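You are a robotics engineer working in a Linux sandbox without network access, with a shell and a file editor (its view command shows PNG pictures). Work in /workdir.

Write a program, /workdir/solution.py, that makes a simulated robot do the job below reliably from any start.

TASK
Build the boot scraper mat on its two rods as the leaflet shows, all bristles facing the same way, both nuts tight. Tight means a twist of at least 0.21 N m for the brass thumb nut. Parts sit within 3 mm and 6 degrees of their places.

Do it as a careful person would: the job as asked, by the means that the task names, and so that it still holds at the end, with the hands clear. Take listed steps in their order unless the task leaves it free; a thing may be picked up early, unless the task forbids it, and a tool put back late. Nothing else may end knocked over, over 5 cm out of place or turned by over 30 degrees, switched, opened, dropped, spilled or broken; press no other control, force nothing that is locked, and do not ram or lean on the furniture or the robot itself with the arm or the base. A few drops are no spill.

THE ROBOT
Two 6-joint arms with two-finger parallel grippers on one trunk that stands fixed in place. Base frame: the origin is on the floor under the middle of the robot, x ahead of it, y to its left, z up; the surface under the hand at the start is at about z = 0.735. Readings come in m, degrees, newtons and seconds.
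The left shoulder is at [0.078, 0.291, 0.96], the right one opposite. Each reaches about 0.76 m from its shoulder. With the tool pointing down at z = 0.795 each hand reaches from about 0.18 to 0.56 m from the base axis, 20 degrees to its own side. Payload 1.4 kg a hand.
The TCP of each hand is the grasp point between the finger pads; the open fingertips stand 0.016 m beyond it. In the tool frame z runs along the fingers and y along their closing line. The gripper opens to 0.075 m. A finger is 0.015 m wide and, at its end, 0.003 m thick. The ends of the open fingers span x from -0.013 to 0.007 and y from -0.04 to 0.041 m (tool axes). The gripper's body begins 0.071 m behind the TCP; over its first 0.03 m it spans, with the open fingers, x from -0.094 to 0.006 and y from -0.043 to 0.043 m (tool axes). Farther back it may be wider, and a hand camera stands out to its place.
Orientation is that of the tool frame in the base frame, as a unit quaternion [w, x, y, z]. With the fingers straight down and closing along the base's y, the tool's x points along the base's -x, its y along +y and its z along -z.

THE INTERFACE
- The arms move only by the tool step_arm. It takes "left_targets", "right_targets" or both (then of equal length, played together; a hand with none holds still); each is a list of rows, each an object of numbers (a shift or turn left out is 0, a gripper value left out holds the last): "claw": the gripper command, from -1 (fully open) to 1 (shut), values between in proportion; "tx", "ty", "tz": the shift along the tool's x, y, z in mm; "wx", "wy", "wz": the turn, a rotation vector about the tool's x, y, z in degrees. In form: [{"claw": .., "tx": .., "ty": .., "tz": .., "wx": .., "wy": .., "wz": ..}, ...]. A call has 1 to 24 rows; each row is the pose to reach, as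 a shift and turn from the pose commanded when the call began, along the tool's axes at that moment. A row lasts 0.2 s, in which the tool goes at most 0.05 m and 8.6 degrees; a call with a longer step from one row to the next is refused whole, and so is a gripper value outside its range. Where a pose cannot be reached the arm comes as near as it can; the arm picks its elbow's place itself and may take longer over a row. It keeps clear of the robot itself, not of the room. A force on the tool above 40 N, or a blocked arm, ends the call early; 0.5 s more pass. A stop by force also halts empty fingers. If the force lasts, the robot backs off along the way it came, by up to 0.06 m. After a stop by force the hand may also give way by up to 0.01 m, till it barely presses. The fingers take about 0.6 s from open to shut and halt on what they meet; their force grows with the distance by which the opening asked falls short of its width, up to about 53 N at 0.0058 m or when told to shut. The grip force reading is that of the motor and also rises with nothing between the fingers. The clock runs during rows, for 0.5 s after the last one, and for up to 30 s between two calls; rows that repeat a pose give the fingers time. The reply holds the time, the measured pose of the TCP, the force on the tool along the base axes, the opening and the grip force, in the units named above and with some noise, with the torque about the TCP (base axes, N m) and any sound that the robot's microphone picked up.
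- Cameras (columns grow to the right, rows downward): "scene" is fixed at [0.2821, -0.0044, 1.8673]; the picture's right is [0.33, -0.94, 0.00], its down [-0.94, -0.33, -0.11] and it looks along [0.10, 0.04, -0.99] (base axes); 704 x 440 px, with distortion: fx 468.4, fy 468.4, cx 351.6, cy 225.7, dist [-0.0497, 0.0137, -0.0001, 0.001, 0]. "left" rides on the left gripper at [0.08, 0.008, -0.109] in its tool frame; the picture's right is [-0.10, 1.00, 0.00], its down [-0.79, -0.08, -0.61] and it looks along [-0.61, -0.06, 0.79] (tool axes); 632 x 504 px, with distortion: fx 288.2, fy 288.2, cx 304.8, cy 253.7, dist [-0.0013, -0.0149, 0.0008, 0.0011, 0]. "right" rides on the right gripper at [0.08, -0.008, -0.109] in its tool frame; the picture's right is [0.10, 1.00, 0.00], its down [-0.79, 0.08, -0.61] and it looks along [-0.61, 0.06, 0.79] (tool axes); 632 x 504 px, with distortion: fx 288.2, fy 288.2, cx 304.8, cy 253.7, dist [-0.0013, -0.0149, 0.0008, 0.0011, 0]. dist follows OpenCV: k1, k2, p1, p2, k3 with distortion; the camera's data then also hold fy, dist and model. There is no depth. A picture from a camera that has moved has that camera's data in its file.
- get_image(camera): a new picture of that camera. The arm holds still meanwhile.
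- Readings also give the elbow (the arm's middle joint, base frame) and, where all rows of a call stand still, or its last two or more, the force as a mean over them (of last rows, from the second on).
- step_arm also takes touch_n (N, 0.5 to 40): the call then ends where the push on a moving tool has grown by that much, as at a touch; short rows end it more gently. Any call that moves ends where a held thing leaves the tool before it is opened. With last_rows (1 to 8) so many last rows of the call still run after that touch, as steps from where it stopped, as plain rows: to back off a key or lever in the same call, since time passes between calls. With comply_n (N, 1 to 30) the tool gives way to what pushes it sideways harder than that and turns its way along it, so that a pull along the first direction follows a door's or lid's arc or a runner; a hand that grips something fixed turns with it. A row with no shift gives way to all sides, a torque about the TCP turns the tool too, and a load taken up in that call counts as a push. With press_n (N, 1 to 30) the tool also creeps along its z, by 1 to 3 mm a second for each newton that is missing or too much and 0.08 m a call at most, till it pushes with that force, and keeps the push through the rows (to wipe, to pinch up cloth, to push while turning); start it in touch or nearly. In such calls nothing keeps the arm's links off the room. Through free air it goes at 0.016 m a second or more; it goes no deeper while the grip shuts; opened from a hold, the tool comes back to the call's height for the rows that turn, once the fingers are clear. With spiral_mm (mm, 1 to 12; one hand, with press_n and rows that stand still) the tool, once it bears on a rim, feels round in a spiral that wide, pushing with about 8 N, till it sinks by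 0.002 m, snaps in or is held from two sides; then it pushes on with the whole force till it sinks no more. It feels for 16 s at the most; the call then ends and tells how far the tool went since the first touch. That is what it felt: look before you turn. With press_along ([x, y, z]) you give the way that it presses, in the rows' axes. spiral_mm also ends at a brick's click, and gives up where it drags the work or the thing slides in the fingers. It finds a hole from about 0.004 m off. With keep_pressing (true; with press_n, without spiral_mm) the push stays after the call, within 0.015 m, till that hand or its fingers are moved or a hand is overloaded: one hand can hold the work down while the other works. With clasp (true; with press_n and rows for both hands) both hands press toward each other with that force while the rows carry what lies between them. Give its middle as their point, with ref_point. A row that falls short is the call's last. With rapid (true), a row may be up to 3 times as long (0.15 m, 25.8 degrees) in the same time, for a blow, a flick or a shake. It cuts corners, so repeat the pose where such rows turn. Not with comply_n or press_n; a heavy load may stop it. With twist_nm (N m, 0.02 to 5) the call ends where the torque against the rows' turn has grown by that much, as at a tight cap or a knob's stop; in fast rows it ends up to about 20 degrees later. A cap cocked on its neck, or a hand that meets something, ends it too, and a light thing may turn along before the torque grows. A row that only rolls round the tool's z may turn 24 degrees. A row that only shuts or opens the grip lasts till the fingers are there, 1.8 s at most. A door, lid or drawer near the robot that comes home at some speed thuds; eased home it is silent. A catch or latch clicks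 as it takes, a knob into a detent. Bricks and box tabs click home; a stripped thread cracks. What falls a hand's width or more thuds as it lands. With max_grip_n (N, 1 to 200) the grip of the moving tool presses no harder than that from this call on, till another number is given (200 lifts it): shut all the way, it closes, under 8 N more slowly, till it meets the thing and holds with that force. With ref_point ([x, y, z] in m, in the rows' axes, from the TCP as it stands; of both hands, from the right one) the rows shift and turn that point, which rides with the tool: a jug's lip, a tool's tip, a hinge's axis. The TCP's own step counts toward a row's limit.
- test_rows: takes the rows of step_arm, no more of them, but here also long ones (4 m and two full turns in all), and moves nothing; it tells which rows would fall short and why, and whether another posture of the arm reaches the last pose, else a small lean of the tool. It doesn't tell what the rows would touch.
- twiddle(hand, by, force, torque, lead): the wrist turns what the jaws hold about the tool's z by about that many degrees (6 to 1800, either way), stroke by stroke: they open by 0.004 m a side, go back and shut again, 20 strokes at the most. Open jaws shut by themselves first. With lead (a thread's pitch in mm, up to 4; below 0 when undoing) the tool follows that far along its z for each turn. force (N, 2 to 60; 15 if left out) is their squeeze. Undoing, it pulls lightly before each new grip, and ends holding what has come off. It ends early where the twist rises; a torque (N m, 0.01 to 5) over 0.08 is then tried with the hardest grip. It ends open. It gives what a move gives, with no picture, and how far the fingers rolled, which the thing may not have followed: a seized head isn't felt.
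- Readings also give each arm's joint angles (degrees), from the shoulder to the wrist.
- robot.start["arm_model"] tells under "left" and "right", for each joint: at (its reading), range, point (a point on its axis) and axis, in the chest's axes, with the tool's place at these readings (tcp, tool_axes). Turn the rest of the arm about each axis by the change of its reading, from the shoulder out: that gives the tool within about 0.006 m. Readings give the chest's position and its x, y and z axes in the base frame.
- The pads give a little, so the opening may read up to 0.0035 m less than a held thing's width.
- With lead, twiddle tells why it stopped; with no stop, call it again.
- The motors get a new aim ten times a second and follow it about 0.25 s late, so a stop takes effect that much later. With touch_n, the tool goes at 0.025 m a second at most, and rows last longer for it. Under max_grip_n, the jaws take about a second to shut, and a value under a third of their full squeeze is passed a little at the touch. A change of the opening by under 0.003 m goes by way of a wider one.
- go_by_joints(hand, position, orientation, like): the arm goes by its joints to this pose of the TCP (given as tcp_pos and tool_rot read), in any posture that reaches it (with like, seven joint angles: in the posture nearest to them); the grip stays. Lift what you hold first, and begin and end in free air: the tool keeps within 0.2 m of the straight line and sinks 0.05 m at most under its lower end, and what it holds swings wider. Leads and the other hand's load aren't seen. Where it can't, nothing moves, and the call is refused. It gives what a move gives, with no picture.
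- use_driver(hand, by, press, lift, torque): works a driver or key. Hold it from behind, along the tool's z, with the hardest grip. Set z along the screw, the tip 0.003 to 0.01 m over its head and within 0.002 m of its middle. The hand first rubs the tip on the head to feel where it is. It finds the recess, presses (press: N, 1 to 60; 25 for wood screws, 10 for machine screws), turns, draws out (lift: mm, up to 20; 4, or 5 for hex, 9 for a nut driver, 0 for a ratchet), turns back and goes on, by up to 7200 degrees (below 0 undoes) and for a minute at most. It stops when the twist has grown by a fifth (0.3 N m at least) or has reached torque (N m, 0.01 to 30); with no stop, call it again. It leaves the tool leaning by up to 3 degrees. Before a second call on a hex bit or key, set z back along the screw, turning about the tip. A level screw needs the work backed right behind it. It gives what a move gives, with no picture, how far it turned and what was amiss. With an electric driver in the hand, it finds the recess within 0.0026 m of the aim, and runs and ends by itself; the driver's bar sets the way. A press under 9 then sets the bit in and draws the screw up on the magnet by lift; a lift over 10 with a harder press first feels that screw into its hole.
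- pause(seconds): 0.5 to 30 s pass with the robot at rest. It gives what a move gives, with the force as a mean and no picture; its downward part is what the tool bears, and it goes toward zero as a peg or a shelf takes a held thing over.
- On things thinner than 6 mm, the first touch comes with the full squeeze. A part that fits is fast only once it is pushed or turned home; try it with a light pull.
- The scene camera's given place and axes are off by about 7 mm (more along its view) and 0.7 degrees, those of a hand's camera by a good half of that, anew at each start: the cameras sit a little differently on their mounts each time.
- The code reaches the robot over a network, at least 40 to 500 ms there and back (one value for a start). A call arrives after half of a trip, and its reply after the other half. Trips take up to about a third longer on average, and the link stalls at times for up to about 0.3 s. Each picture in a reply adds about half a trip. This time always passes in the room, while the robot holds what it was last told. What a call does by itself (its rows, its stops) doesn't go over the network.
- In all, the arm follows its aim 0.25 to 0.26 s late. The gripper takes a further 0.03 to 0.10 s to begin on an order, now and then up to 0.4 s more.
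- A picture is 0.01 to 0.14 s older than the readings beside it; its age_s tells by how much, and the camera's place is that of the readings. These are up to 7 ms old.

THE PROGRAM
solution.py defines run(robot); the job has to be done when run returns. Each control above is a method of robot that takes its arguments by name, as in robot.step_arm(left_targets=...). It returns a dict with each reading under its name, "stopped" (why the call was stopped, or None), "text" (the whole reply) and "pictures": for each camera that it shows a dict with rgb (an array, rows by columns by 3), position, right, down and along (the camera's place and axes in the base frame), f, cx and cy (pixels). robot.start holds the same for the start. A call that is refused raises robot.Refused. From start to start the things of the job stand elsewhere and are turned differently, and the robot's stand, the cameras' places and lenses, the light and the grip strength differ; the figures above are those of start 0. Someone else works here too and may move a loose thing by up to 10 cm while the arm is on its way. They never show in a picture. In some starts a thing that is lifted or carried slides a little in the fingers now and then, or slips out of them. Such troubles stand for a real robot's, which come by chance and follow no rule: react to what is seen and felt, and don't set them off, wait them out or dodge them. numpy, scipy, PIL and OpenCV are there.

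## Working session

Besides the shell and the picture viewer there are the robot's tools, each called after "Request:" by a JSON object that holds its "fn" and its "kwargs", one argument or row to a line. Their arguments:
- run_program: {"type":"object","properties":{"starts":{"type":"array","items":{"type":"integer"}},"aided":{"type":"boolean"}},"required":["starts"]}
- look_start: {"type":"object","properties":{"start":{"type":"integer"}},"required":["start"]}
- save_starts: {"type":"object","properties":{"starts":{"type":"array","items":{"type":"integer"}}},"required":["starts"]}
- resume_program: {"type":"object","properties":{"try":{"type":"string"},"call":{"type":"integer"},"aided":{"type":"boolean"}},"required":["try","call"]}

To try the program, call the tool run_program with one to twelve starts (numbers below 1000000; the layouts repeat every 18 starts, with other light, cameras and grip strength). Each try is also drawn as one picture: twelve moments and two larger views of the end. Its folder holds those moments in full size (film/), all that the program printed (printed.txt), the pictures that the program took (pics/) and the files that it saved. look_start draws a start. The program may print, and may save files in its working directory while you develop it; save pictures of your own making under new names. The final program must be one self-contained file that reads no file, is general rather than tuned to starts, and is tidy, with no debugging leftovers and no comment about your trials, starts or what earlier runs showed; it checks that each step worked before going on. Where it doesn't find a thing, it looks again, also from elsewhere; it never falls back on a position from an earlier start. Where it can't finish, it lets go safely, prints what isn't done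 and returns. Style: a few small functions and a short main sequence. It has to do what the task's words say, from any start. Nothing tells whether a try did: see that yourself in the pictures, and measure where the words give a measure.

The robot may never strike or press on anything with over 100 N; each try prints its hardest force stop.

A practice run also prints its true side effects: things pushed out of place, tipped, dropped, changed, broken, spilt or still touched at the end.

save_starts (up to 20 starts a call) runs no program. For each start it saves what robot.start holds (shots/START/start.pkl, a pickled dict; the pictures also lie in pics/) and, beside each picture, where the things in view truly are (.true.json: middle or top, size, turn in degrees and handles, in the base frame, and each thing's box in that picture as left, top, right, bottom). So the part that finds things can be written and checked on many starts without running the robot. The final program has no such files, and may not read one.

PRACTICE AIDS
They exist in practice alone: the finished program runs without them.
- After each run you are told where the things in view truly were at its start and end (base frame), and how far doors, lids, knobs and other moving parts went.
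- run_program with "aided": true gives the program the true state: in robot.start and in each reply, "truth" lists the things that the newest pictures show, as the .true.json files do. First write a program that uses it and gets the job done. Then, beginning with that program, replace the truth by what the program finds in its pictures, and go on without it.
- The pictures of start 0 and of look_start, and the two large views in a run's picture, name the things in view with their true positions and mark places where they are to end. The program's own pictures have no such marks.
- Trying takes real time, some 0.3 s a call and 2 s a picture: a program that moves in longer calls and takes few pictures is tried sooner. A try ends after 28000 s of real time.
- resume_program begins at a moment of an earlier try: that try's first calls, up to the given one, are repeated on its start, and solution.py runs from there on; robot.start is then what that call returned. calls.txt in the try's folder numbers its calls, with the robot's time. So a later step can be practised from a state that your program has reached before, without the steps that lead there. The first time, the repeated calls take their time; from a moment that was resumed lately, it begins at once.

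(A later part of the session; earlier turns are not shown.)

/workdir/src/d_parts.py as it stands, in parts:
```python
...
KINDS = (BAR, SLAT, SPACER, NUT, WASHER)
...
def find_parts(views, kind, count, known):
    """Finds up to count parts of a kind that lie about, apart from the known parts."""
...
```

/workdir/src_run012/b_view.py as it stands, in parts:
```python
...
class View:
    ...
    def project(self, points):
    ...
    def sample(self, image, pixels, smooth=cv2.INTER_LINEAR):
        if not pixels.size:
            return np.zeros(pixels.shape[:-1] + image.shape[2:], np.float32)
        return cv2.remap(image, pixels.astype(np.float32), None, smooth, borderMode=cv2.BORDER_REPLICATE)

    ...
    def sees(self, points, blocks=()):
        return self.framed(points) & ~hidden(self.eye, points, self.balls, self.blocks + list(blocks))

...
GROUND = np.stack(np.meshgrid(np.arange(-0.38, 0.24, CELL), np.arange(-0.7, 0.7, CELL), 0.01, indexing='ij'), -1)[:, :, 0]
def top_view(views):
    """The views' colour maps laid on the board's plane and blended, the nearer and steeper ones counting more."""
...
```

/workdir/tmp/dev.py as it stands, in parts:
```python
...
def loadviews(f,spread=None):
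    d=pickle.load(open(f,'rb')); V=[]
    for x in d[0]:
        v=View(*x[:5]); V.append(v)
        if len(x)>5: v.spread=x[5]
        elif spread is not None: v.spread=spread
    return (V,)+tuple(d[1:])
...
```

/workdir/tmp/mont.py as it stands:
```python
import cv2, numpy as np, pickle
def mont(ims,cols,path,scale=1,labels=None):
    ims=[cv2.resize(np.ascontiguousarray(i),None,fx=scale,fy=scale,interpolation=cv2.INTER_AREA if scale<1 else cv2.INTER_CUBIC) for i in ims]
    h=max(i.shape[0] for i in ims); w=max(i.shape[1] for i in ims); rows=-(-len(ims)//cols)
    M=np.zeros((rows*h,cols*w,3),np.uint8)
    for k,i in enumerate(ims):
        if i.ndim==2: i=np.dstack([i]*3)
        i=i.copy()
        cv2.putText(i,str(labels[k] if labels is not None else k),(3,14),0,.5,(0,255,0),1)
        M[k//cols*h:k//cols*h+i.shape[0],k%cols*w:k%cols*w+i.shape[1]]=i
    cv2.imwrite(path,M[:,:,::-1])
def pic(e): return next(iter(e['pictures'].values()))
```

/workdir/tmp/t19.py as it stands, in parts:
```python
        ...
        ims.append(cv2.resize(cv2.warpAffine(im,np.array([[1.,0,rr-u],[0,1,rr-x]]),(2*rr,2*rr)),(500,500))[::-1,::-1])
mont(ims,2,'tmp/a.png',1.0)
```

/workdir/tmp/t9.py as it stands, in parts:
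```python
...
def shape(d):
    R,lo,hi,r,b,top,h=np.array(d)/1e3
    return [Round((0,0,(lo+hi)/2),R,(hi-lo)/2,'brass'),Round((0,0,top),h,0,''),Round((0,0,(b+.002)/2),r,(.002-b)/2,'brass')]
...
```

Request:
{"fn": "run_program", "kwargs": {
  "starts": [37,38,39,41,42,43,44,46,48,49,51,52]
}}

```text
start 37: the program ran to its end; ended at 3230 s after 1386 calls; force stops 0; side effects: none; picture: runs/014_start37/film.png
truly, at the start (base frame, m): coir bristle bar middle [0.441, 0.224, 0.758], turned 0.0 degrees; black spacer middle [0.428, -0.082, 0.755], turned 124.0 degrees; black spacer middle [0.278, 0.037, 0.755], turned -57.0 degrees; dark wooden slat middle [0.442, -0.195, 0.756], turned 0.0 degrees; black spacer middle [0.372, -0.136, 0.755], turned 101.0 degrees; black spacer middle [0.423, 0.09, 0.755], turned -126.0 degrees; coir bristle bar middle [0.441, 0.301, 0.758], turned 0.0 degrees; black spacer middle [0.539, 0.088, 0.755], turned 30.0 degrees; black spacer middle [0.31, 0.117, 0.755], turned -25.0 degrees; dark wooden slat middle [0.442, -0.265, 0.756], turned 0.0 degrees; black spacer middle [0.333, -0.03, 0.755], turned -18.0 degrees; black spacer middle [0.423, -0.029, 0.755], turned -57.0 degrees; coir bristle bar middle [0.43, 0.461, 0.746], turned -172.0 degrees; dark wooden slat middle [0.454, -0.383, 0.756], turned 170.0 degrees; wide washer middle [0.321, 0.157, 0.76], turned 90.0 degrees; wide washer middle [0.386, 0.157, 0.76], turned 90.0 degrees
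truly, at the end (base frame, m): coir bristle bar middle [0.472, 0.015, 0.776], turned -90.0 degrees; black spacer middle [0.476, -0.08, 0.9], turned -168.0 degrees; dark wooden slat middle [0.477, 0.016, 0.883], turned 90.0 degrees; black spacer middle [0.476, -0.079, 0.867], turned -19.0 degrees; coir bristle bar middle [0.472, 0.016, 0.848], turned -90.0 degrees; dark wooden slat middle [0.476, 0.015, 0.939], turned 90.0 degrees; coir bristle bar middle [0.472, 0.015, 0.919], turned -90.0 degrees; dark wooden slat middle [0.477, 0.015, 0.812], turned -90.0 degrees; wide washer middle [0.476, -0.08, 0.949], turned 76.0 degrees; wide washer middle [0.477, 0.11, 0.949], turned 73.0 degrees; brass thumb nut middle [0.476, -0.079, 0.958], turned -71.0 degrees; brass thumb nut middle [0.477, 0.111, 0.958], turned -7.0 degrees
680 1627 a bristle bar slipped out of the left hand
end 1386 3230 7270

start 38: the program ran to its end; ended at 2289 s after 922 calls; force stops 0; side effects: none; picture: runs/014_start38/film.png
truly, at the start (base frame, m): coir bristle bar middle [0.491, 0.174, 0.758], turned 0.0 degrees; black spacer middle [0.349, -0.151, 0.755], turned -58.0 degrees; black spacer middle [0.427, -0.131, 0.755], turned -126.0 degrees; dark wooden slat middle [0.491, -0.245, 0.756], turned 0.0 degrees; black spacer middle [0.571, 0.042, 0.755], turned 93.0 degrees; black spacer middle [0.399, -0.012, 0.755], turned -95.0 degrees; coir bristle bar middle [0.491, 0.251, 0.758], turned 0.0 degrees; black spacer middle [0.586, -0.03, 0.755], turned 48.0 degrees; black spacer middle [0.328, -0.011, 0.755], turned -142.0 degrees; dark wooden slat middle [0.491, -0.315, 0.756], turned 0.0 degrees; black spacer middle [0.57, -0.174, 0.755], turned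 -85.0 degrees; black spacer middle [0.42, -0.055, 0.755], turned 95.0 degrees; coir bristle bar middle [0.504, 0.427, 0.754], turned 66.0 degrees; dark wooden slat middle [0.469, -0.461, 0.751], turned 174.0 degrees; wide washer middle [0.371, 0.107, 0.76], turned 90.0 degrees; wide washer middle [0.436, 0.107, 0.76], turned 90.0 degrees
truly, at the end (base frame, m): coir bristle bar middle [0.491, 0.174, 0.758], turned 0.0 degrees; black spacer middle [0.526, -0.13, 0.867], turned -96.0 degrees; dark wooden slat middle [0.491, -0.245, 0.756], turned 0.0 degrees; black spacer middle [0.573, 0.13, 0.758], turned 89.0 degrees; black spacer middle [0.527, -0.13, 0.829], turned -159.0 degrees; coir bristle bar middle [0.522, -0.034, 0.848], turned -90.0 degrees; black spacer middle [0.526, 0.06, 0.901], turned -71.0 degrees; dark wooden slat middle [0.527, -0.036, 0.812], turned 90.0 degrees; black spacer middle [0.527, -0.13, 0.795], turned 56.0 degrees; coir bristle bar middle [0.522, -0.035, 0.776], turned -90.0 degrees; dark wooden slat middle [0.526, -0.034, 0.884], turned -90.0 degrees; wide washer middle [0.371, 0.107, 0.76], turned 90.0 degrees; wide washer middle [0.436, 0.107, 0.76], turned 90.0 degrees; brass thumb nut middle [0.366, -0.061, 0.755], turned -39.0 degrees; brass thumb nut middle [0.436, -0.179, 0.755], turned 90.0 degrees
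72 207 a spacer was not grasped
105 312 a spacer is not where it was
136 412 a spacer is not where it was
166 508 a spacer is not where it was
700 1662 no spacer is seen
727 1727 no spacer is seen
754 1806 no spacer is seen
781 1888 no spacer is seen
825 2014 a spacer was not grasped
851 2076 no spacer is seen
888 2190 a spacer is not where it was
921 2284 a spacer is not where it was
Not done: a spacer is not where it was 7
end 922 2289 4226

start 39: the program ran to its end; ended at 2271 s after 902 calls; force stops 0; side effects: none; picture: runs/014_start39/film.png
truly, at the start (base frame, m): coir bristle bar middle [0.541, 0.174, 0.758], turned 0.0 degrees; black spacer middle [0.446, -0.065, 0.755], turned -91.0 degrees; black spacer middle [0.373, -0.223, 0.755], turned 81.0 degrees; dark wooden slat middle [0.541, -0.245, 0.756], turned 0.0 degrees; black spacer middle [0.636, -0.153, 0.755], turned -32.0 degrees; black spacer middle [0.477, -0.129, 0.755], turned -167.0 degrees; coir bristle bar middle [0.504, 0.268, 0.758], turned -178.0 degrees; black spacer middle [0.387, -0.075, 0.755], turned 30.0 degrees; black spacer middle [0.379, 0.105, 0.755], turned 101.0 degrees; dark wooden slat middle [0.541, -0.315, 0.756], turned 0.0 degrees; black spacer middle [0.641, 0.119, 0.755], turned -147.0 degrees; black spacer middle [0.632, -0.103, 0.755], turned -95.0 degrees; coir bristle bar middle [0.519, 0.38, 0.755], turned -162.0 degrees; dark wooden slat middle [0.542, -0.474, 0.753], turned 59.0 degrees; wide washer middle [0.421, 0.107, 0.76], turned 90.0 degrees; wide washer middle [0.486, 0.107, 0.76], turned 90.0 degrees
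truly, at the end (base frame, m): coir bristle bar middle [0.571, -0.036, 0.776], turned -90.0 degrees; black spacer middle [0.577, -0.131, 0.829], turned -130.0 degrees; black spacer middle [0.373, -0.223, 0.755], turned 81.0 degrees; dark wooden slat middle [0.577, -0.036, 0.812], turned 90.0 degrees; black spacer middle [0.576, 0.06, 0.829], turned -82.0 degrees; black spacer middle [0.576, 0.06, 0.795], turned -95.0 degrees; coir bristle bar middle [0.504, 0.268, 0.758], turned -178.0 degrees; black spacer middle [0.577, -0.13, 0.867], turned 100.0 degrees; black spacer middle [0.576, 0.06, 0.901], turned 120.0 degrees; dark wooden slat middle [0.576, -0.036, 0.884], turned -90.0 degrees; black spacer middle [0.576, 0.06, 0.867], turned -87.0 degrees; black spacer middle [0.577, -0.13, 0.795], turned -74.0 degrees; coir bristle bar middle [0.572, -0.035, 0.848], turned -90.0 degrees; dark wooden slat middle [0.542, -0.474, 0.753], turned 59.0 degrees; wide washer middle [0.421, 0.107, 0.76], turned 90.0 degrees; wide washer middle [0.486, 0.107, 0.76], turned 90.0 degrees
93 258 no free way for the right arm
95 270 no free way for the right arm
687 1624 no spacer is seen
732 1748 no spacer is seen
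758 1816 no spacer is seen
784 1897 no spacer is seen
810 1972 no spacer is seen
845 2089 a spacer is not where it was
871 2154 no spacer is seen
900 2247 no spacer is seen
Not done: no spacer is seen 7
end 902 2271 4291

start 41: the program ran to its end; ended at 2969 s after 1421 calls; force stops 0; side effects: none; picture: runs/014_start41/film.png
truly, at the start (base frame, m): coir bristle bar middle [0.441, 0.024, 0.758], turned 0.0 degrees; black spacer middle [0.534, -0.206, 0.755], turned -36.0 degrees; black spacer middle [0.286, -0.126, 0.755], turned -150.0 degrees; dark wooden slat middle [0.441, -0.395, 0.756], turned 0.0 degrees; black spacer middle [0.281, -0.046, 0.755], turned -151.0 degrees; black spacer middle [0.521, -0.133, 0.755], turned -89.0 degrees; coir bristle bar middle [0.441, 0.101, 0.758], turned 0.0 degrees; black spacer middle [0.425, -0.285, 0.755], turned -74.0 degrees; black spacer middle [0.401, -0.106, 0.755], turned -158.0 degrees; dark wooden slat middle [0.441, -0.465, 0.756], turned 0.0 degrees; black spacer middle [0.279, -0.198, 0.755], turned -174.0 degrees; black spacer middle [0.325, -0.246, 0.755], turned 99.0 degrees; coir bristle bar middle [0.441, 0.178, 0.758], turned 0.0 degrees; dark wooden slat middle [0.441, -0.535, 0.756], turned 0.0 degrees; wide washer middle [0.321, -0.043, 0.76], turned 90.0 degrees; wide washer middle [0.386, -0.043, 0.76], turned 90.0 degrees
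truly, at the end (base frame, m): coir bristle bar middle [0.472, -0.185, 0.776], turned -90.0 degrees; black spacer middle [0.476, -0.281, 0.867], turned 93.0 degrees; dark wooden slat middle [0.476, -0.185, 0.939], turned -90.0 degrees; black spacer middle [0.476, -0.28, 0.795], turned -99.0 degrees; coir bristle bar middle [0.471, -0.185, 0.848], turned -90.0 degrees; dark wooden slat middle [0.477, -0.185, 0.812], turned -90.0 degrees; black spacer middle [0.475, -0.281, 0.9], turned -113.0 degrees; coir bristle bar middle [0.472, -0.185, 0.919], turned -90.0 degrees; dark wooden slat middle [0.476, -0.185, 0.884], turned -90.0 degrees; wide washer middle [0.476, -0.28, 0.949], turned 50.0 degrees; wide washer middle [0.477, -0.091, 0.949], turned 147.0 degrees; brass thumb nut middle [0.476, -0.28, 0.958], turned 48.0 degrees; brass thumb nut middle [0.477, -0.09, 0.958], turned 112.0 degrees
364 736 the slat does not go onto its rod
end 1421 2969 7202

start 42: the program ran to its end; ended at 1170 s after 736 calls; force stops 0; side effects: mat coir0 is still touched; picture: runs/014_start42/film.png
truly, at the start (base frame, m): coir bristle bar middle [0.491, 0.124, 0.758], turned 0.0 degrees; black spacer middle [0.586, -0.014, 0.755], turned 37.0 degrees; black spacer middle [0.325, 0.196, 0.755], turned -142.0 degrees; dark wooden slat middle [0.492, -0.295, 0.756], turned 0.0 degrees; black spacer middle [0.344, -0.057, 0.755], turned 109.0 degrees; black spacer middle [0.325, -0.363, 0.755], turned 104.0 degrees; coir bristle bar middle [0.491, 0.201, 0.758], turned 0.0 degrees; black spacer middle [0.43, -0.207, 0.755], turned -141.0 degrees; black spacer middle [0.388, 0.016, 0.755], turned 34.0 degrees; dark wooden slat middle [0.492,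 -0.365, 0.756], turned 0.0 degrees; black spacer middle [0.591, -0.18, 0.755], turned -92.0 degrees; black spacer middle [0.416, -0.103, 0.755], turned -115.0 degrees; coir bristle bar middle [0.491, 0.278, 0.758], turned 0.0 degrees; dark wooden slat middle [0.529, -0.497, 0.754], turned -24.0 degrees; wide washer middle [0.371, 0.057, 0.76], turned 90.0 degrees; wide washer middle [0.436, 0.057, 0.76], turned 90.0 degrees
truly, at the end (base frame, m): coir bristle bar middle [0.246, -0.435, 1.086], turned 144.0 degrees; black spacer middle [0.457, -0.138, 0.755], turned 45.0 degrees; black spacer middle [0.325, 0.196, 0.755], turned -142.0 degrees; dark wooden slat middle [0.492, -0.295, 0.756], turned 0.0 degrees; black spacer middle [0.344, -0.057, 0.755], turned 109.0 degrees; black spacer middle [0.325, -0.363, 0.755], turned 104.0 degrees; coir bristle bar middle [0.491, 0.201, 0.758], turned 0.0 degrees; black spacer middle [0.43, -0.207, 0.755], turned -141.0 degrees; black spacer middle [0.388, 0.016, 0.755], turned 34.0 degrees; dark wooden slat middle [0.492, -0.365, 0.756], turned 0.0 degrees; black spacer middle [0.403, -0.047, 0.755], turned -80.0 degrees; black spacer middle [0.416, -0.103, 0.755], turned -115.0 degrees; coir bristle bar middle [0.491, 0.278, 0.758], turned 0.0 degrees; dark wooden slat middle [0.529, -0.497, 0.754], turned -24.0 degrees; wide washer middle [0.371, 0.057, 0.76], turned 90.0 degrees; wide washer middle [0.436, 0.057, 0.76], turned 90.0 degrees
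66 144 a spacer slipped out of the right hand
199 428 the bristle bar does not go onto its rod
283 547 the bristle bar does not go onto its rod
355 647 the bristle bar does not go onto its rod
422 742 the bristle bar does not go onto its rod
501 850 the bristle bar does not go onto its rod
520 876 the bristle bar is not seen in the hand
630 1021 the bristle bar does not go onto its rod
733 1157 the bristle bar does not go onto its rod
Not done: the bristle bar does not go onto its rod 18
end 736 1170 2996

start 43: the program did not end by itself; ended at 59 s after 34 calls; force stops 0; side effects: none; picture: runs/014_start43/film.png
truly, at the start (base frame, m): coir bristle bar middle [0.342, 0.124, 0.758], turned 0.0 degrees; black spacer middle [0.244, -0.154, 0.755], turned -6.0 degrees; black spacer middle [0.181, -0.154, 0.755], turned -38.0 degrees; dark wooden slat middle [0.341, -0.295, 0.756], turned 0.0 degrees; black spacer middle [0.29, -0.151, 0.755], turned -168.0 degrees; black spacer middle [0.431, -0.115, 0.755], turned 78.0 degrees; coir bristle bar middle [0.342, 0.201, 0.758], turned 0.0 degrees; black spacer middle [0.246, -0.1, 0.755], turned 160.0 degrees; black spacer middle [0.208, -0.236, 0.755], turned 136.0 degrees; dark wooden slat middle [0.341, -0.365, 0.756], turned 0.0 degrees; black spacer middle [0.287, -0.053, 0.755], turned -112.0 degrees; black spacer middle [0.177, -0.078, 0.755], turned -157.0 degrees; coir bristle bar middle [0.313, 0.328, 0.756], turned 155.0 degrees; dark wooden slat middle [0.341, -0.435, 0.756], turned 0.0 degrees; wide washer middle [0.222, 0.057, 0.76], turned 90.0 degrees; wide washer middle [0.287, 0.057, 0.76], turned 90.0 degrees
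truly, at the end (base frame, m): coir bristle bar middle [0.342, 0.124, 0.758], turned 0.0 degrees; black spacer middle [0.244, -0.154, 0.755], turned -6.0 degrees; black spacer middle [0.181, -0.154, 0.755], turned -38.0 degrees; dark wooden slat middle [0.341, -0.295, 0.756], turned 0.0 degrees; black spacer middle [0.29, -0.151, 0.755], turned -168.0 degrees; black spacer middle [0.431, -0.115, 0.755], turned 78.0 degrees; coir bristle bar middle [0.342, 0.201, 0.758], turned 0.0 degrees; black spacer middle [0.246, -0.1, 0.755], turned 160.0 degrees; black spacer middle [0.208, -0.236, 0.755], turned 136.0 degrees; dark wooden slat middle [0.341, -0.365, 0.756], turned 0.0 degrees; black spacer middle [0.287, -0.053, 0.755], turned -112.0 degrees; black spacer middle [0.177, -0.078, 0.755], turned -157.0 degrees; coir bristle bar middle [0.313, 0.328, 0.756], turned 155.0 degrees; dark wooden slat middle [0.341, -0.435, 0.756], turned 0.0 degrees; wide washer middle [0.222, 0.057, 0.76], turned 90.0 degrees; wide washer middle [0.287, 0.057, 0.76], turned 90.0 degrees

start 44: the simulator could not run this start; take another

start 46: the simulator could not run this start; take another

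start 48: the program ran to its end; ended at 2338 s after 1119 calls; force stops 0; side effects: none; picture: runs/014_start48/film.png
truly, at the start (base frame, m): coir bristle bar middle [0.391, 0.074, 0.758], turned 0.0 degrees; black spacer middle [0.235, -0.061, 0.755], turned -144.0 degrees; black spacer middle [0.485, -0.077, 0.755], turned 111.0 degrees; dark wooden slat middle [0.392, -0.345, 0.756], turned 0.0 degrees; black spacer middle [0.313, -0.068, 0.755], turned 145.0 degrees; black spacer middle [0.477, -0.191, 0.755], turned 179.0 degrees; coir bristle bar middle [0.391, 0.151, 0.758], turned 0.0 degrees; black spacer middle [0.338, -0.173, 0.755], turned -49.0 degrees; black spacer middle [0.228, 0.083, 0.755], turned 176.0 degrees; dark wooden slat middle [0.392, -0.415, 0.756], turned 0.0 degrees; black spacer middle [0.277, -0.209, 0.755], turned -24.0 degrees; black spacer middle [0.226, -0.414, 0.755], turned 4.0 degrees; coir bristle bar middle [0.424, 0.244, 0.758], turned 173.0 degrees; dark wooden slat middle [0.376, -0.579, 0.752], turned 31.0 degrees; wide washer middle [0.271, 0.007, 0.76], turned 90.0 degrees; wide washer middle [0.336, 0.007, 0.76], turned 90.0 degrees
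truly, at the end (base frame, m): coir bristle bar middle [0.422, -0.135, 0.776], turned -90.0 degrees; black spacer middle [0.427, -0.23, 0.867], turned 136.0 degrees; dark wooden slat middle [0.392, -0.345, 0.756], turned 0.0 degrees; black spacer middle [0.427, -0.04, 0.829], turned 161.0 degrees; black spacer middle [0.427, -0.23, 0.795], turned 81.0 degrees; coir bristle bar middle [0.423, -0.135, 0.848], turned -90.0 degrees; black spacer middle [0.427, -0.039, 0.795], turned -88.0 degrees; black spacer middle [0.427, -0.039, 0.901], turned -133.0 degrees; dark wooden slat middle [0.427, -0.134, 0.884], turned -90.0 degrees; black spacer middle [0.427, -0.04, 0.867], turned -23.0 degrees; black spacer middle [0.427, -0.229, 0.901], turned 105.0 degrees; coir bristle bar middle [0.379, 0.134, 0.758], turned 176.0 degrees; dark wooden slat middle [0.427, -0.134, 0.812], turned 90.0 degrees; wide washer middle [0.271, 0.007, 0.76], turned 90.0 degrees; wide washer middle [0.336, 0.007, 0.76], turned 90.0 degrees; brass thumb nut middle [0.227, -0.248, 0.755], turned -8.0 degrees
290 576 a spacer is not where it was
570 1083 a spacer is not where it was
603 1175 a spacer is not where it was
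631 1236 no spacer is seen
662 1329 a spacer is not where it was
776 1581 a spacer is not where it was
803 1634 no spacer is seen
840 1740 a spacer is not where it was
875 1825 a spacer is not where it was
901 1883 no spacer is seen
933 1978 a spacer is not where it was
961 2044 no spacer is seen
1095 2310 no free way for the right arm
1098 2314 no free way for the right arm
1101 2317 no free way for the right arm
1104 2320 no free way for the right arm
1107 2323 no free way for the right arm
1110 2326 no free way for the right arm
1113 2329 no free way for the right arm
1116 2332 no free way for the right arm
Not done: no free way for the right arm 6
end 1119 2338 4608

start 49: the program ran to its end; ended at 2321 s after 1054 calls; force stops 0; side effects: none; picture: runs/014_start49/film.png
truly, at the start (base frame, m): coir bristle bar middle [0.391, 0.124, 0.758], turned 0.0 degrees; black spacer middle [0.229, 0.14, 0.755], turned -74.0 degrees; black spacer middle [0.231, -0.213, 0.755], turned 99.0 degrees; dark wooden slat middle [0.392, -0.295, 0.756], turned 0.0 degrees; black spacer middle [0.379, -0.143, 0.755], turned 58.0 degrees; black spacer middle [0.394, -0.251, 0.755], turned -79.0 degrees; coir bristle bar middle [0.391, 0.201, 0.758], turned 0.0 degrees; black spacer middle [0.248, -0.115, 0.755], turned 108.0 degrees; black spacer middle [0.491, -0.061, 0.755], turned 39.0 degrees; dark wooden slat middle [0.392, -0.365, 0.756], turned 0.0 degrees; black spacer middle [0.479, -0.222, 0.755], turned 81.0 degrees; black spacer middle [0.313, -0.11, 0.755], turned -152.0 degrees; coir bristle bar middle [0.427, 0.294, 0.758], turned -4.0 degrees; dark wooden slat middle [0.414, -0.525, 0.751], turned 22.0 degrees; wide washer middle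 [0.271, 0.057, 0.76], turned 90.0 degrees; wide washer middle [0.336, 0.057, 0.76], turned 90.0 degrees
truly, at the end (base frame, m): coir bristle bar middle [0.422, -0.085, 0.776], turned -90.0 degrees; black spacer middle [0.426, -0.18, 0.9], turned -149.0 degrees; black spacer middle [0.427, 0.01, 0.9], turned 40.0 degrees; dark wooden slat middle [0.427, -0.086, 0.939], turned -90.0 degrees; black spacer middle [0.427, 0.01, 0.866], turned 59.0 degrees; black spacer middle [0.427, -0.179, 0.795], turned -150.0 degrees; coir bristle bar middle [0.422, -0.084, 0.848], turned -90.0 degrees; black spacer middle [0.426, -0.179, 0.866], turned 38.0 degrees; dark wooden slat middle [0.426, -0.084, 0.883], turned -90.0 degrees; black spacer middle [0.427, 0.01, 0.795], turned 29.0 degrees; black spacer middle [0.427, 0.011, 0.829], turned 179.0 degrees; coir bristle bar middle [0.421, -0.084, 0.919], turned -90.0 degrees; dark wooden slat middle [0.427, -0.084, 0.812], turned -90.0 degrees; wide washer middle [0.426, -0.18, 0.949], turned -9.0 degrees; brass thumb nut middle [0.426, -0.18, 0.958], turned -106.0 degrees; brass thumb nut middle [0.427, 0.01, 0.958], turned 76.0 degrees
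513 1124 no spacer is seen
end 1054 2321 6362

start 51: the program ran to its end; ended at 2421 s after 1115 calls; force stops 0; side effects: none; picture: runs/014_start51/film.png
truly, at the start (base frame, m): coir bristle bar middle [0.492, 0.024, 0.758], turned 0.0 degrees; black spacer middle [0.328, 0.085, 0.755], turned -150.0 degrees; black spacer middle [0.581, -0.314, 0.755], turned -55.0 degrees; dark wooden slat middle [0.492, -0.395, 0.756], turned 0.0 degrees; black spacer middle [0.577, -0.127, 0.755], turned -16.0 degrees; black spacer middle [0.329, -0.031, 0.755], turned 155.0 degrees; coir bristle bar middle [0.492, 0.101, 0.758], turned 0.0 degrees; black spacer middle [0.33, -0.098, 0.755], turned 149.0 degrees; black spacer middle [0.331, -0.274, 0.755], turned -139.0 degrees; dark wooden slat middle [0.492, -0.465, 0.756], turned 0.0 degrees; black spacer middle [0.323, -0.371, 0.755], turned -50.0 degrees; black spacer middle [0.387, -0.103, 0.755], turned 171.0 degrees; coir bristle bar middle [0.452, 0.255, 0.751], turned -9.0 degrees; dark wooden slat middle [0.492, -0.535, 0.756], turned 0.0 degrees; wide washer middle [0.372, -0.043, 0.76], turned 90.0 degrees; wide washer middle [0.437, -0.043, 0.76], turned 90.0 degrees
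truly, at the end (base frame, m): coir bristle bar middle [0.523, -0.184, 0.776], turned -90.0 degrees; black spacer middle [0.526, -0.28, 0.867], turned 80.0 degrees; dark wooden slat middle [0.526, -0.184, 0.883], turned -90.0 degrees; coir bristle bar middle [0.521, -0.185, 0.848], turned -90.0 degrees; black spacer middle [0.526, -0.28, 0.829], turned -89.0 degrees; dark wooden slat middle [0.526, -0.185, 0.812], turned -90.0 degrees; black spacer middle [0.526, -0.28, 0.9], turned -21.0 degrees; black spacer middle [0.526, -0.28, 0.795], turned 141.0 degrees; coir bristle bar middle [0.521, -0.186, 0.919], turned -90.0 degrees; dark wooden slat middle [0.526, -0.186, 0.939], turned 90.0 degrees; wide washer middle [0.526, -0.28, 0.949], turned 19.0 degrees; wide washer middle [0.526, -0.09, 0.949], turned 55.0 degrees; brass thumb nut middle [0.526, -0.28, 0.958], turned -119.0 degrees; brass thumb nut middle [0.527, -0.09, 0.958], turned -12.0 degrees
end 1115 2420 6470

start 52: the program ran to its end; ended at 2553 s after 1224 calls; force stops 0; side effects: mat nut0 is still touched; picture: runs/014_start52/film.png
truly, at the start (base frame, m): coir bristle bar middle [0.441, 0.174, 0.758], turned 0.0 degrees; black spacer middle [0.474, 0.305, 0.755], turned 40.0 degrees; black spacer middle [0.427, -0.116, 0.755], turned -4.0 degrees; dark wooden slat middle [0.442, -0.245, 0.756], turned 0.0 degrees; black spacer middle [0.427, -0.057, 0.755], turned -52.0 degrees; black spacer middle [0.279, 0.181, 0.755], turned 179.0 degrees; coir bristle bar middle [0.441, 0.251, 0.758], turned 0.0 degrees; black spacer middle [0.539, -0.186, 0.755], turned -26.0 degrees; black spacer middle [0.538, -0.052, 0.755], turned 52.0 degrees; dark wooden slat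 middle [0.442, -0.315, 0.756], turned 0.0 degrees; black spacer middle [0.428, 0.094, 0.755], turned -24.0 degrees; black spacer middle [0.297, -0.039, 0.755], turned -54.0 degrees; coir bristle bar middle [0.436, 0.41, 0.746], turned -177.0 degrees; dark wooden slat middle [0.426, -0.466, 0.752], turned 159.0 degrees; wide washer middle [0.321, 0.107, 0.76], turned 90.0 degrees; wide washer middle [0.386, 0.107, 0.76], turned 90.0 degrees
truly, at the end (base frame, m): coir bristle bar middle [0.472, -0.034, 0.776], turned -90.0 degrees; black spacer middle [0.477, -0.13, 0.795], turned 40.0 degrees; black spacer middle [0.477, 0.06, 0.866], turned 159.0 degrees; dark wooden slat middle [0.476, -0.036, 0.94], turned 90.0 degrees; black spacer middle [0.476, -0.13, 0.867], turned 9.0 degrees; coir bristle bar middle [0.472, -0.035, 0.848], turned -90.0 degrees; dark wooden slat middle [0.476, -0.034, 0.884], turned 90.0 degrees; black spacer middle [0.476, -0.13, 0.829], turned -20.0 degrees; coir bristle bar middle [0.471, -0.035, 0.92], turned -90.0 degrees; dark wooden slat middle [0.476, -0.035, 0.812], turned -90.0 degrees; wide washer middle [0.476, -0.13, 0.95], turned 68.0 degrees; wide washer middle [0.476, 0.06, 0.949], turned 140.0 degrees; brass thumb nut middle [0.228, -0.421, 1.048], turned -136.0 degrees; brass thumb nut middle [0.477, 0.06, 0.958], turned -128.0 degrees
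1132 2376 the nut is not seen on its rod
1221 2537 the right arm does not reach that far
1223 2548 no free way for the right arm
1223 2548 no free way for the right arm
1223 2548 no free way for the right arm
1223 2548 no free way for the right arm
1223 2548 no free way for the right arm
1223 2548 no free way for the right arm
Not done: no free way for the right arm 2
end 1224 2553 6060
```

```bash
cd /workdir; tail -20 runs/014_start43/printed.txt; tail -5 runs/014_start43/debug.txt | cut -c1-200; tail -3 runs/014_start43/calls.txt | cut -c1-200; ls runs | grep 014; cat > tmp/lg.sh <<'EOF'
#!/bin/bash
# lg.sh run from to [pattern]
awk -v a=$2 -v b=$3 '{n=substr($1,2)+0} n>=a && n<=b' /workdir/runs/$1/debug.txt | grep -E "${4:-.}" | grep -v "${5:- show }" | sed -e 's/ c[0-9]*\]/]/' -e 's/  */ /g' -e "s/{'max_grip_n': \([0-9]*\)}/g\1/" | cut -c1-${W:-150}
EOF
chmod +x tmp/lg.sh; tmp/lg.sh 014_start39 0 70 "spacer|nut|stock"
```

```text
[34 59s c26] bristle bar 0.62 0.75 0.84 [106. 114. 112.  97.] True [-34.9 290.1   0.2  -0.7   1.2  90. ]
[34 59s c26] bristle bar 0.52 0.65 0.81 [99. 73. 62. 49.] True [ -64.8  407.8   -1.5   -3.8   -7.9 -115.5]
[34 59s c26] bristle bar 0.08 0.23 0.36 [110. 109. 111.  93.] False [-37.3 176.7  -0.2  -0.8  -0.6 -90.1]
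[34 59s c26] bristle bar 0.06 0.23 0.26 [ 85. 110.  45.  56.] False [-51.4 442.4  -4.8  -5.3   3.3  64.8]
[34 59s c26] bristle bar 0.06 0.21 0.26 [100. 110.  63.  68.] False [-24.5 432.3  -4.6  -2.3  -3.1  64.6]
32 56.0 s get_image
33 58.8 s step_arm
34 58.8 s get_image
014_start37
014_start38
014_start39
014_start41
014_start42
014_start43
014_start44
014_start46
014_start48
014_start49
014_start51
014_start52
[42 106s] spacer 0.75 0.79 0.95 [66. 66. 66. 66.] True [ 64.5 154.1 0.2 0. -0. -0. ]
[42 106s] spacer 0.71 0.75 0.95 [66. 66. 66. 66.] True [ 55.5 -68. 0.2 0.1 0. 0. ]
[42 106s] spacer 0.7 0.75 0.93 [66. 66. 66. 66.] True [-197.2 139.9 0.6 0.1 -0.2 0. ]
[42 106s] spacer 0.69 0.72 0.95 [66. 66. 66. 66.] True [ 59.4 -118. 0.2 0.1 -0.1 0. ]
[42 106s] spacer 0.49 0.52 0.95 [66. 66. 66. 66.] True [-130.2 -29.7 0.2 0.2 -0.1 0. ]
[42 106s] spacer 0.46 0.52 0.88 [66. 66. 66. 66.] True [-99.3 -93.8 0.3 0.2 -0.1 0. ]
[42 106s] spacer 0.45 0.47 0.97 [66. 66. 66. 66.] True [-189.2 -40.1 0.1 0.1 -0. -0. ]
[42 106s] spacer 0.22 0.61 0.36 [13. 0. 0. 0.] True [ -7.1 642.9 -12. 0. 0. 0. ]
[42 106s] spacer 0.14 0.36 0.38 [58. 47. 0. 0.] True [-162.8 412.4 -12. -0. -0. 0. ]
[42 106s] spacer 0.07 0.32 0.23 [66. 66. 66. 66.] True [148.6 460.8 -12. 0. -0. 0. ]
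[42 106s] spacer 0.03 0.19 0.14 [66. 29. 0. 0.] True [-376. 101.3 -11.9 -0. -0. -0. ]
[42 106s] nut 0.76 0.88 0.86 [62. 62. 62. 62.] True [-63.7 -1.8 0.6 0.1 0. -0. ]
[42 106s] nut 0.64 0.8 0.8 [62. 62. 62. 62.] True [-189.3 40.7 0.5 0. -0.1 0. ]
[42 106s] nut 0.11 0.2 0.58 [11. 8. 11. 0.] False [-58.6 312.3 -0. 0. -0. 0. ]
[42 106s] nut 0.08 0.35 0.22 [68. 68. 62. 0.] True [-162.4 -629.7 -12.3 -0.1 -0. -0. ]
[42 106s] nut 0.04 0.12 0.36 [69. 37. 11. 0.] True [-126. -700.1 -12. -0. -0. -0. ]
[42 106s] stock [('bristle bar', 3), ('slat', 3), ('spacer', 7), ('nut', 2), ('washer', 2)]
[42 106s] pick right spacer 7.8 [ 59.4 -118. 0.2 0.1 -0.1 0. ] tool z [ 0.35 0.6 -0.72] 0.041999999999999996
[46 115s] lying spacer 0.73 0.87 [66.] [ 0.7 3.5 0. 0.2 0. -0. ]
[48 121s] closed spacer 0.0231 56.8
[54 142s] pick left spacer 7.7 [ 64.5 154.1 0.2 0. -0. -0. ] tool z [ 0.35 -0.6 -0.72] 0.041999999999999996
[58 152s] lying spacer 0.75 0.77 [54.] [-1.8 -0.2 -1.7 -0.3 -0.3 0. ]
[60 157s] closed spacer 0.0227 57.2
[67 180s] pick right spacer 4.2 [ 55.5 -68. 0.2 0.1 0. 0. ] tool z [ 0.65 -0.31 -0.69] 0.041999999999999996
```

```bash
cd /workdir && ls -la runs/014_start43 runs/014_start44 runs/014_start46 | head -50; cat runs/014_start43/printed.txt; grep -c . runs/014_start43/debug.txt; grep "bristle bar" runs/014_start43/debug.txt | cut -c1-100
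```

```text
runs/014_start43:
total 2080
drwxr-xr-x  4 agent agent    4096 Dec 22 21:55 .
drwxr-xr-x 40 agent agent    4096 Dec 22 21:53 ..
-rw-r--r--  1 agent agent     648 Jan  1  1970 calls.txt
-rw-r--r--  1 agent agent    5741 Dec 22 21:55 debug.txt
drwxr-xr-x  2 agent agent    4096 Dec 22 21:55 film
-rw-r--r--  1 agent agent 1442469 Jan  1  1970 film.png
drwxr-xr-x  2 agent agent    4096 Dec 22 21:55 pics
-rw-r--r--  1 agent agent       0 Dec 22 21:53 printed.txt
-rw-r--r--  1 agent agent   48256 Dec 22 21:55 sends.pkl
-rw-r--r--  1 agent agent   96133 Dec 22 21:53 solution.py
-rw-r--r--  1 agent agent  135653 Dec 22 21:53 v001_6_first.jpg
-rw-r--r--  1 agent agent  147181 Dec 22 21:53 v002_8_first.jpg
-rw-r--r--  1 agent agent  108911 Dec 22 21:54 v003_21_fix.jpg
-rw-r--r--  1 agent agent  108945 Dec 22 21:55 v004_34_fix.jpg

runs/014_start44:
total 620
drwxr-xr-x  4 agent agent   4096 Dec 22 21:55 .
drwxr-xr-x 40 agent agent   4096 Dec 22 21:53 ..
drwxr-xr-x  2 agent agent   4096 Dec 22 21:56 .link
-rw-r--r--  1 agent agent   3316 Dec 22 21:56 debug.txt
drwxr-xr-x  2 agent agent   4096 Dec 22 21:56 pics
-rw-r--r--  1 agent agent      0 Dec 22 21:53 printed.txt
-rw-r--r--  1 agent agent  40694 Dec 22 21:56 sends.pkl
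-rw-r--r--  1 agent agent  96133 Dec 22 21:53 solution.py
-rw-r--r--  1 agent agent 154035 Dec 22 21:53 v001_4_first.jpg
-rw-r--r--  1 agent agent 150060 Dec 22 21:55 v002_14_first.jpg
-rw-r--r--  1 agent agent 160436 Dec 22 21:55 v003_24_fix.jpg

runs/014_start46:
total 14716
drwxr-xr-x  4 agent agent     4096 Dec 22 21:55 .
drwxr-xr-x 40 agent agent     4096 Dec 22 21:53 ..
drwxr-xr-x  2 agent agent     4096 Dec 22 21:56 .link
-rw-r--r--  1 agent agent     9716 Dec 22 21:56 debug.txt
drwxr-xr-x  2 agent agent     4096 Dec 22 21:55 pics
-rw-r--r--  1 agent agent        0 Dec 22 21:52 printed.txt
-rw-r--r--  1 agent agent    77617 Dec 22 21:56 sends.pkl
-rw-r--r--  1 agent agent    96133 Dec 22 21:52 solution.py
-rw-r--r--  1 agent agent   152033 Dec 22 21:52 v001_4_first.jpg
-rw-r--r--  1 agent agent   150949 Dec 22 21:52 v002_8_first.jpg
-rw-r--r--  1 agent agent    43913 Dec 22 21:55 v003_38_lying.jpg
-rw-r--r--  1 agent agent 13533100 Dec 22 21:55 w34_stock.pkl
-rw-r--r--  1 agent agent   972885 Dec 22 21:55 w38_lying.pkl
62
[34 59s c26] bristle bar 0.65 0.7 0.93 [111. 112.  96.  96.] True [-34.9 213.3  -0.   -0.3   1.   90
[34 59s c26] bristle bar 0.62 0.75 0.84 [106. 114. 112.  97.] True [-34.9 290.1   0.2  -0.7   1.2  9
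[34 59s c26] bristle bar 0.52 0.65 0.81 [99. 73. 62. 49.] True [ -64.8  407.8   -1.5   -3.8   -7.9 -
[34 59s c26] bristle bar 0.08 0.23 0.36 [110. 109. 111.  93.] False [-37.3 176.7  -0.2  -0.8  -0.6 -
[34 59s c26] bristle bar 0.06 0.23 0.26 [ 85. 110.  45.  56.] False [-51.4 442.4  -4.8  -5.3   3.3  
[34 59s c26] bristle bar 0.06 0.21 0.26 [100. 110.  63.  68.] False [-24.5 432.3  -4.6  -2.3  -3.1  
```

```bash
cd /workdir && cat > tmp/t22.py <<'EOF'
from dev import *
import dev
ims=[]
for f in sys.argv[1:]:
    (V,)=loadviews(f)
    plan=top_view(V)
    tot=1e-3; rgb=0
    for view in V:
        coarse = GROUND[2::4, 2::4]; rays = view.eye - coarse
        worth = view.sees(coarse.reshape(-1, 3)).reshape(coarse.shape[:2]) * rays[..., 2] ** 2 / norm(rays, axis=2) ** 4
        worth = cv2.resize(cv2.erode(worth, np.ones((2, 2))), GROUND.shape[1::-1]).astype(np.float32)
        rgb=rgb+worth[...,None]*view.sample(view.rgb,view.project(GROUND)); tot=tot+worth
    rgb=(rgb/tot[...,None]).clip(0,255).astype(np.uint8)
    b=np.repeat((plan['black']*255).astype(np.uint8)[...,None],3,2)
    ims+= [cv2.resize(x[::-1,::-1],None,fx=1.3,fy=1.3) for x in (rgb,b)]
mont(ims,2,'tmp/a.png',1.0)
EOF
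ls runs/014_start39/*stock* runs/014_start49/*stock* runs/014_start48/*stock*; python3 tmp/t22.py runs/014_start39/w42_stock.pkl runs/014_start39/w758_stock.pkl $(ls runs/014_start49/*stock* | head -2) 
```

```text
runs/014_start39/w42_stock.pkl
runs/014_start39/w712_stock.pkl
runs/014_start39/w758_stock.pkl
runs/014_start39/w784_stock.pkl
runs/014_start39/w810_stock.pkl
runs/014_start39/w836_stock.pkl
runs/014_start39/w871_stock.pkl
runs/014_start39/w900_stock.pkl
runs/014_start48/w316_stock.pkl
runs/014_start48/w32_stock.pkl
runs/014_start48/w599_stock.pkl
runs/014_start48/w631_stock.pkl
runs/014_start48/w658_stock.pkl
runs/014_start48/w689_stock.pkl
runs/014_start48/w803_stock.pkl
runs/014_start48/w829_stock.pkl
runs/014_start48/w867_stock.pkl
runs/014_start48/w901_stock.pkl
runs/014_start48/w928_stock.pkl
runs/014_start48/w961_stock.pkl
runs/014_start48/w988_stock.pkl
runs/014_start49/w32_stock.pkl
runs/014_start49/w541_stock.pkl
```

View /workdir/tmp/a.png

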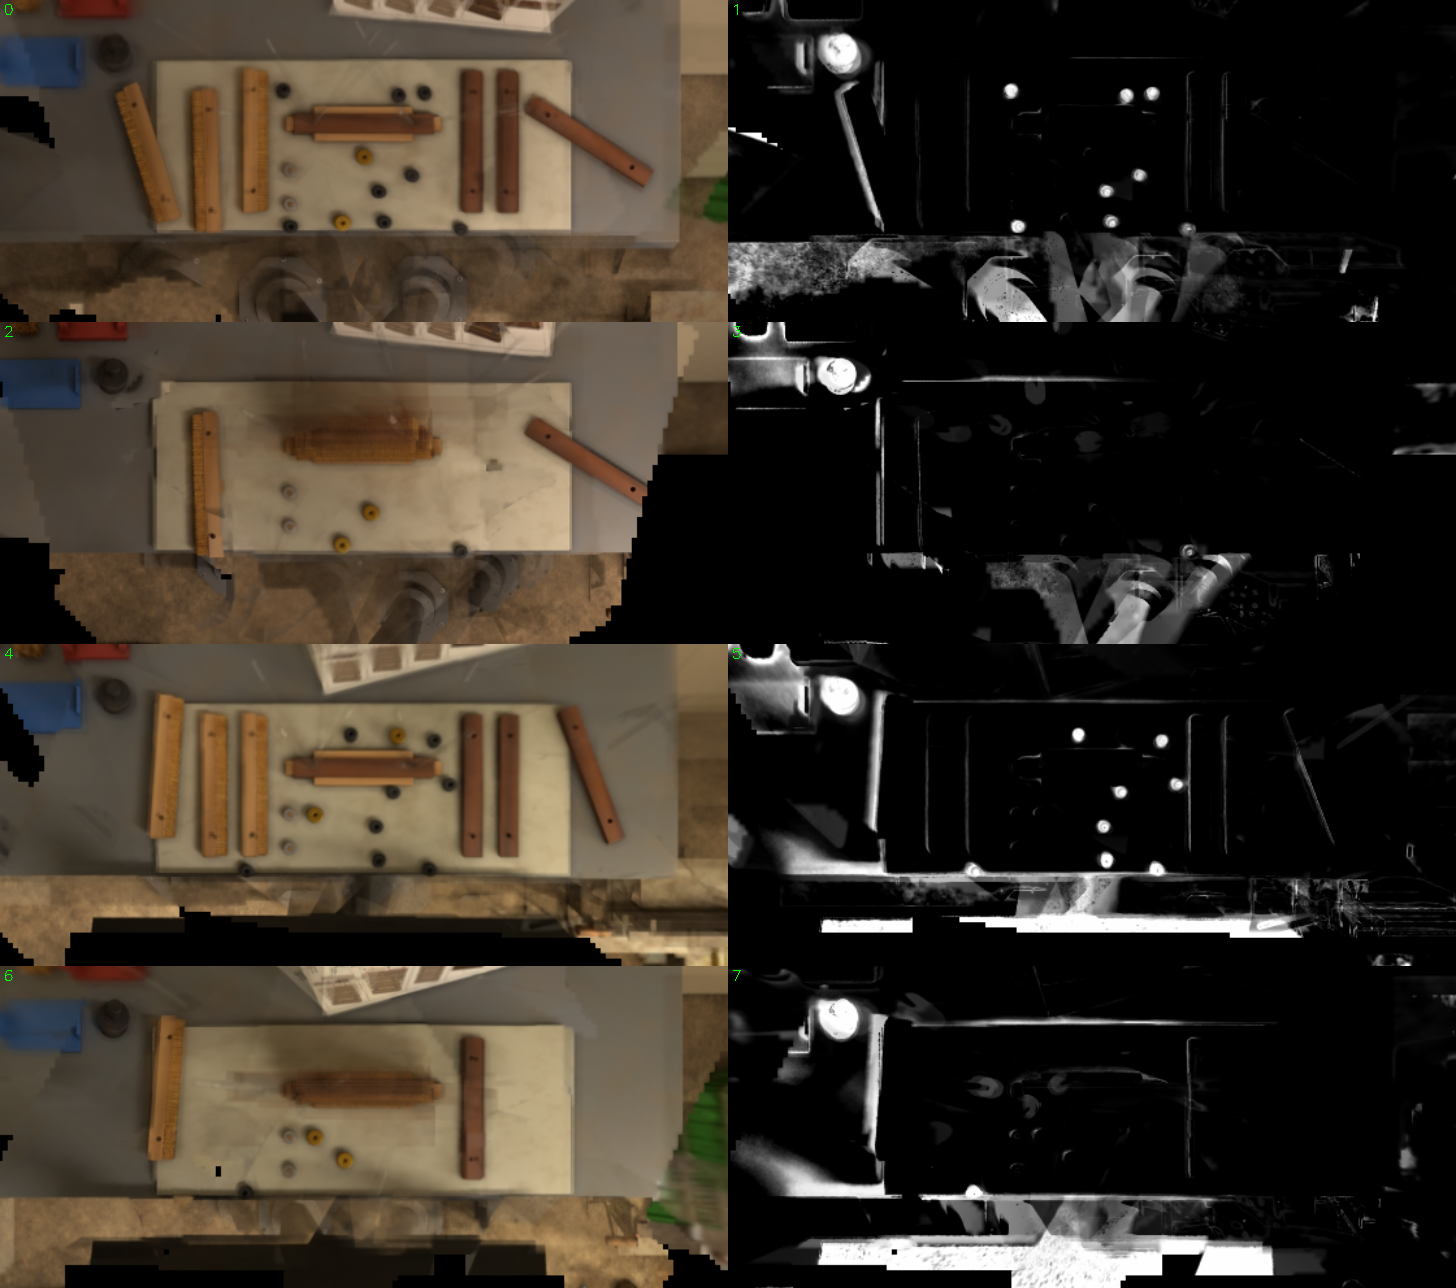

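```bash
cd /workdir && free -m; cat /sys/fs/cgroup/memory.max /sys/fs/cgroup/memory.events 2>/dev/null; dmesg 2>/dev/null | grep -i "oom\|killed" | tail -5; cat > tmp/t23.py <<'EOF'
from dev import *
import resource
print(resource.getrusage(resource.RUSAGE_SELF).ru_maxrss//1024)
(V,)=loadviews('runs/014_start39/w42_stock.pkl')
print(resource.getrusage(resource.RUSAGE_SELF).ru_maxrss//1024)
for k in KINDS:
    t=time.time(); find_parts(V,k,k.count,[]); print(k.name,resource.getrusage(resource.RUSAGE_SELF).ru_maxrss//1024,round(time.time()-t,1))
EOF
OMP_NUM_THREADS=1 python3 tmp/t23.py; tmp/lg.sh 014_start39 700 902 " spacer|stock|FAILED" | head -40
```

```text
               total        used        free      shared  buff/cache   available
Mem:            3984         357        2969          13         897        3627
Swap:              0           0           0
97
277
bristle bar 390 4.8
slat 390 2.8
spacer 390 2.8
nut 390 1.9
washer 390 0.1
[712 1688s] spacer 0.15 0.43 0.36 [13. 0. 0. 0.] True [-182.1 680.7 -12. -0. 0. 0. ]
[712 1688s] spacer 0.09 0.54 0.17 [51. 0. 0. 0.] True [148.7 455.9 -12. -0. -0. 0. ]
[712 1688s] spacer 0.09 0.46 0.19 [53. 0. 0. 0.] True [153.3 462.7 -12. 0. 0. 0. ]
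[712 1688s] spacer 0.05 0.23 0.23 [66. 11. 0. 0.] True [120.8 494.3 -12. -0. -0. 0. ]
[712 1688s] stock [('bristle bar', 1), ('slat', 1), ('spacer', 0), ('nut', 2), ('washer', 2)]
[732 1748s] FAILED no spacer is seen
[758 1816s] spacer 0.08 0.31 0.25 [66. 66. 0. 0.] True [145.8 461.2 -12.1 -0. 0. -0. ]
[758 1816s] spacer 0.06 0.29 0.22 [66. 66. 32. 0.] True [155.7 462.5 -12.1 -0. 0. -0. ]
[758 1816s] spacer 0.04 0.22 0.19 [66. 52. 14. 0.] True [165.1 519.4 -11.9 0. -0. 0. ]
[758 1816s] spacer 0.04 0.2 0.21 [66. 66. 66. 13.] True [-223. -249.1 -11.9 0. 0. 0. ]
[758 1816s] stock [('bristle bar', 1), ('slat', 1), ('spacer', 0), ('nut', 2), ('washer', 2)]
[758 1816s] FAILED no spacer is seen
[784 1897s] spacer 0.08 0.36 0.21 [66. 0. 0. 0.] True [-273.5 -64.4 -12. 0. 0. -0. ]
[784 1897s] spacer 0.06 0.22 0.27 [66. 40. 0. 0.] True [-208.9 -631.5 -11.9 -0. -0. -0. ]
[784 1897s] spacer 0.02 0.31 0.07 [66. 0. 0. 0.] True [-317.9 -89.9 -12. -0. -0. 0. ]
[784 1897s] spacer 0.02 0.15 0.1 [66. 45. 31. 0.] True [-359.4 228.5 -12. 0. -0. -0. ]
[784 1897s] stock [('bristle bar', 1), ('slat', 1), ('spacer', 0), ('nut', 2), ('washer', 2)]
[784 1897s] FAILED no spacer is seen
[810 1972s] spacer 0.11 0.4 0.26 [66. 66. 66. 66.] True [156.1 463.3 -11.9 -0.1 -0. 0. ]
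[810 1972s] spacer 0.08 0.36 0.23 [66. 66. 66. 55.] True [121.9 474.6 -11.8 0. -0. 0. ]
[810 1972s] spacer 0.03 0.32 0.1 [ 0. 66. 0. 0.] True [-316.3 -224.1 -12. -0. 0. 0. ]
[810 1972s] spacer 0.01 0.15 0.04 [66. 66. 0. 0.] True [-300.4 -113.6 -12. -0. -0. -0. ]
[810 1972s] stock [('bristle bar', 1), ('slat', 1), ('spacer', 0), ('nut', 2), ('washer', 2)]
[810 1972s] FAILED no spacer is seen
[836 2057s] spacer 0.53 0.8 0.66 [30. 0. 0. 0.] True [-238.3 -629.2 -12. 0. 0. -0. ]
[836 2057s] spacer 0.06 0.36 0.17 [53. 17. 0. 0.] True [219.7 466.3 -12. 0. -0. 0. ]
[836 2057s] spacer 0.03 0.15 0.2 [66. 41. 31. 4.] True [-263.8 1.8 -11.9 0. 0. 0. ]
[836 2057s] spacer 0.02 0.13 0.16 [66. 54. 21. 0.] True [-314.6 -7.2 -12. -0. -0. -0. ]
[836 2057s] stock [('bristle bar', 1), ('slat', 1), ('spacer', 1), ('nut', 2), ('washer', 2)]
[836 2057s] pick right spacer 7.8 [-238.3 -629.2 -12. 0. 0. -0. ] tool z [ 0.38 -0.45 -0.81] 0.041999999999999996
[845 2089s] lying spacer 0.0 0.1 [66.] [1.1 0.1 0.4 0.1 0. 0. ]
[845 2089s] FAILED a spacer is not where it was
[871 2154s] spacer 0.1 0.5 0.19 [55. 0. 0. 0.] True [120.6 480.4 -11.9 -0. -0. -0. ]
[871 2154s] spacer 0.07 0.22 0.32 [66. 17. 23. 0.] True [ -96.7 -672.7 -12. -0. 0. -0. ]
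[871 2154s] spacer 0.04 0.34 0.11 [35. 0. 0. 0.] True [-372.6 677.5 -12. 0. 0. 0. ]
[871 2154s] spacer 0.02 0.15 0.14 [66. 45. 0. 0.] True [-398.2 486.9 -11.9 -0. 0. -0. ]
[871 2154s] stock [('bristle bar', 1), ('slat', 1), ('spacer', 0), ('nut', 2), ('washer', 2)]
[871 2154s] FAILED no spacer is seen
[900 2247s] spacer 0.16 0.39 0.42 [62. 29. 0. 0.] True [-360.1 -388. -12.2 -0. 0. 0. ]
[900 2247s] spacer 0.1 0.38 0.28 [66. 66. 66. 66.] True [164.2 483. -11.8 0. -0. -0. ]
```

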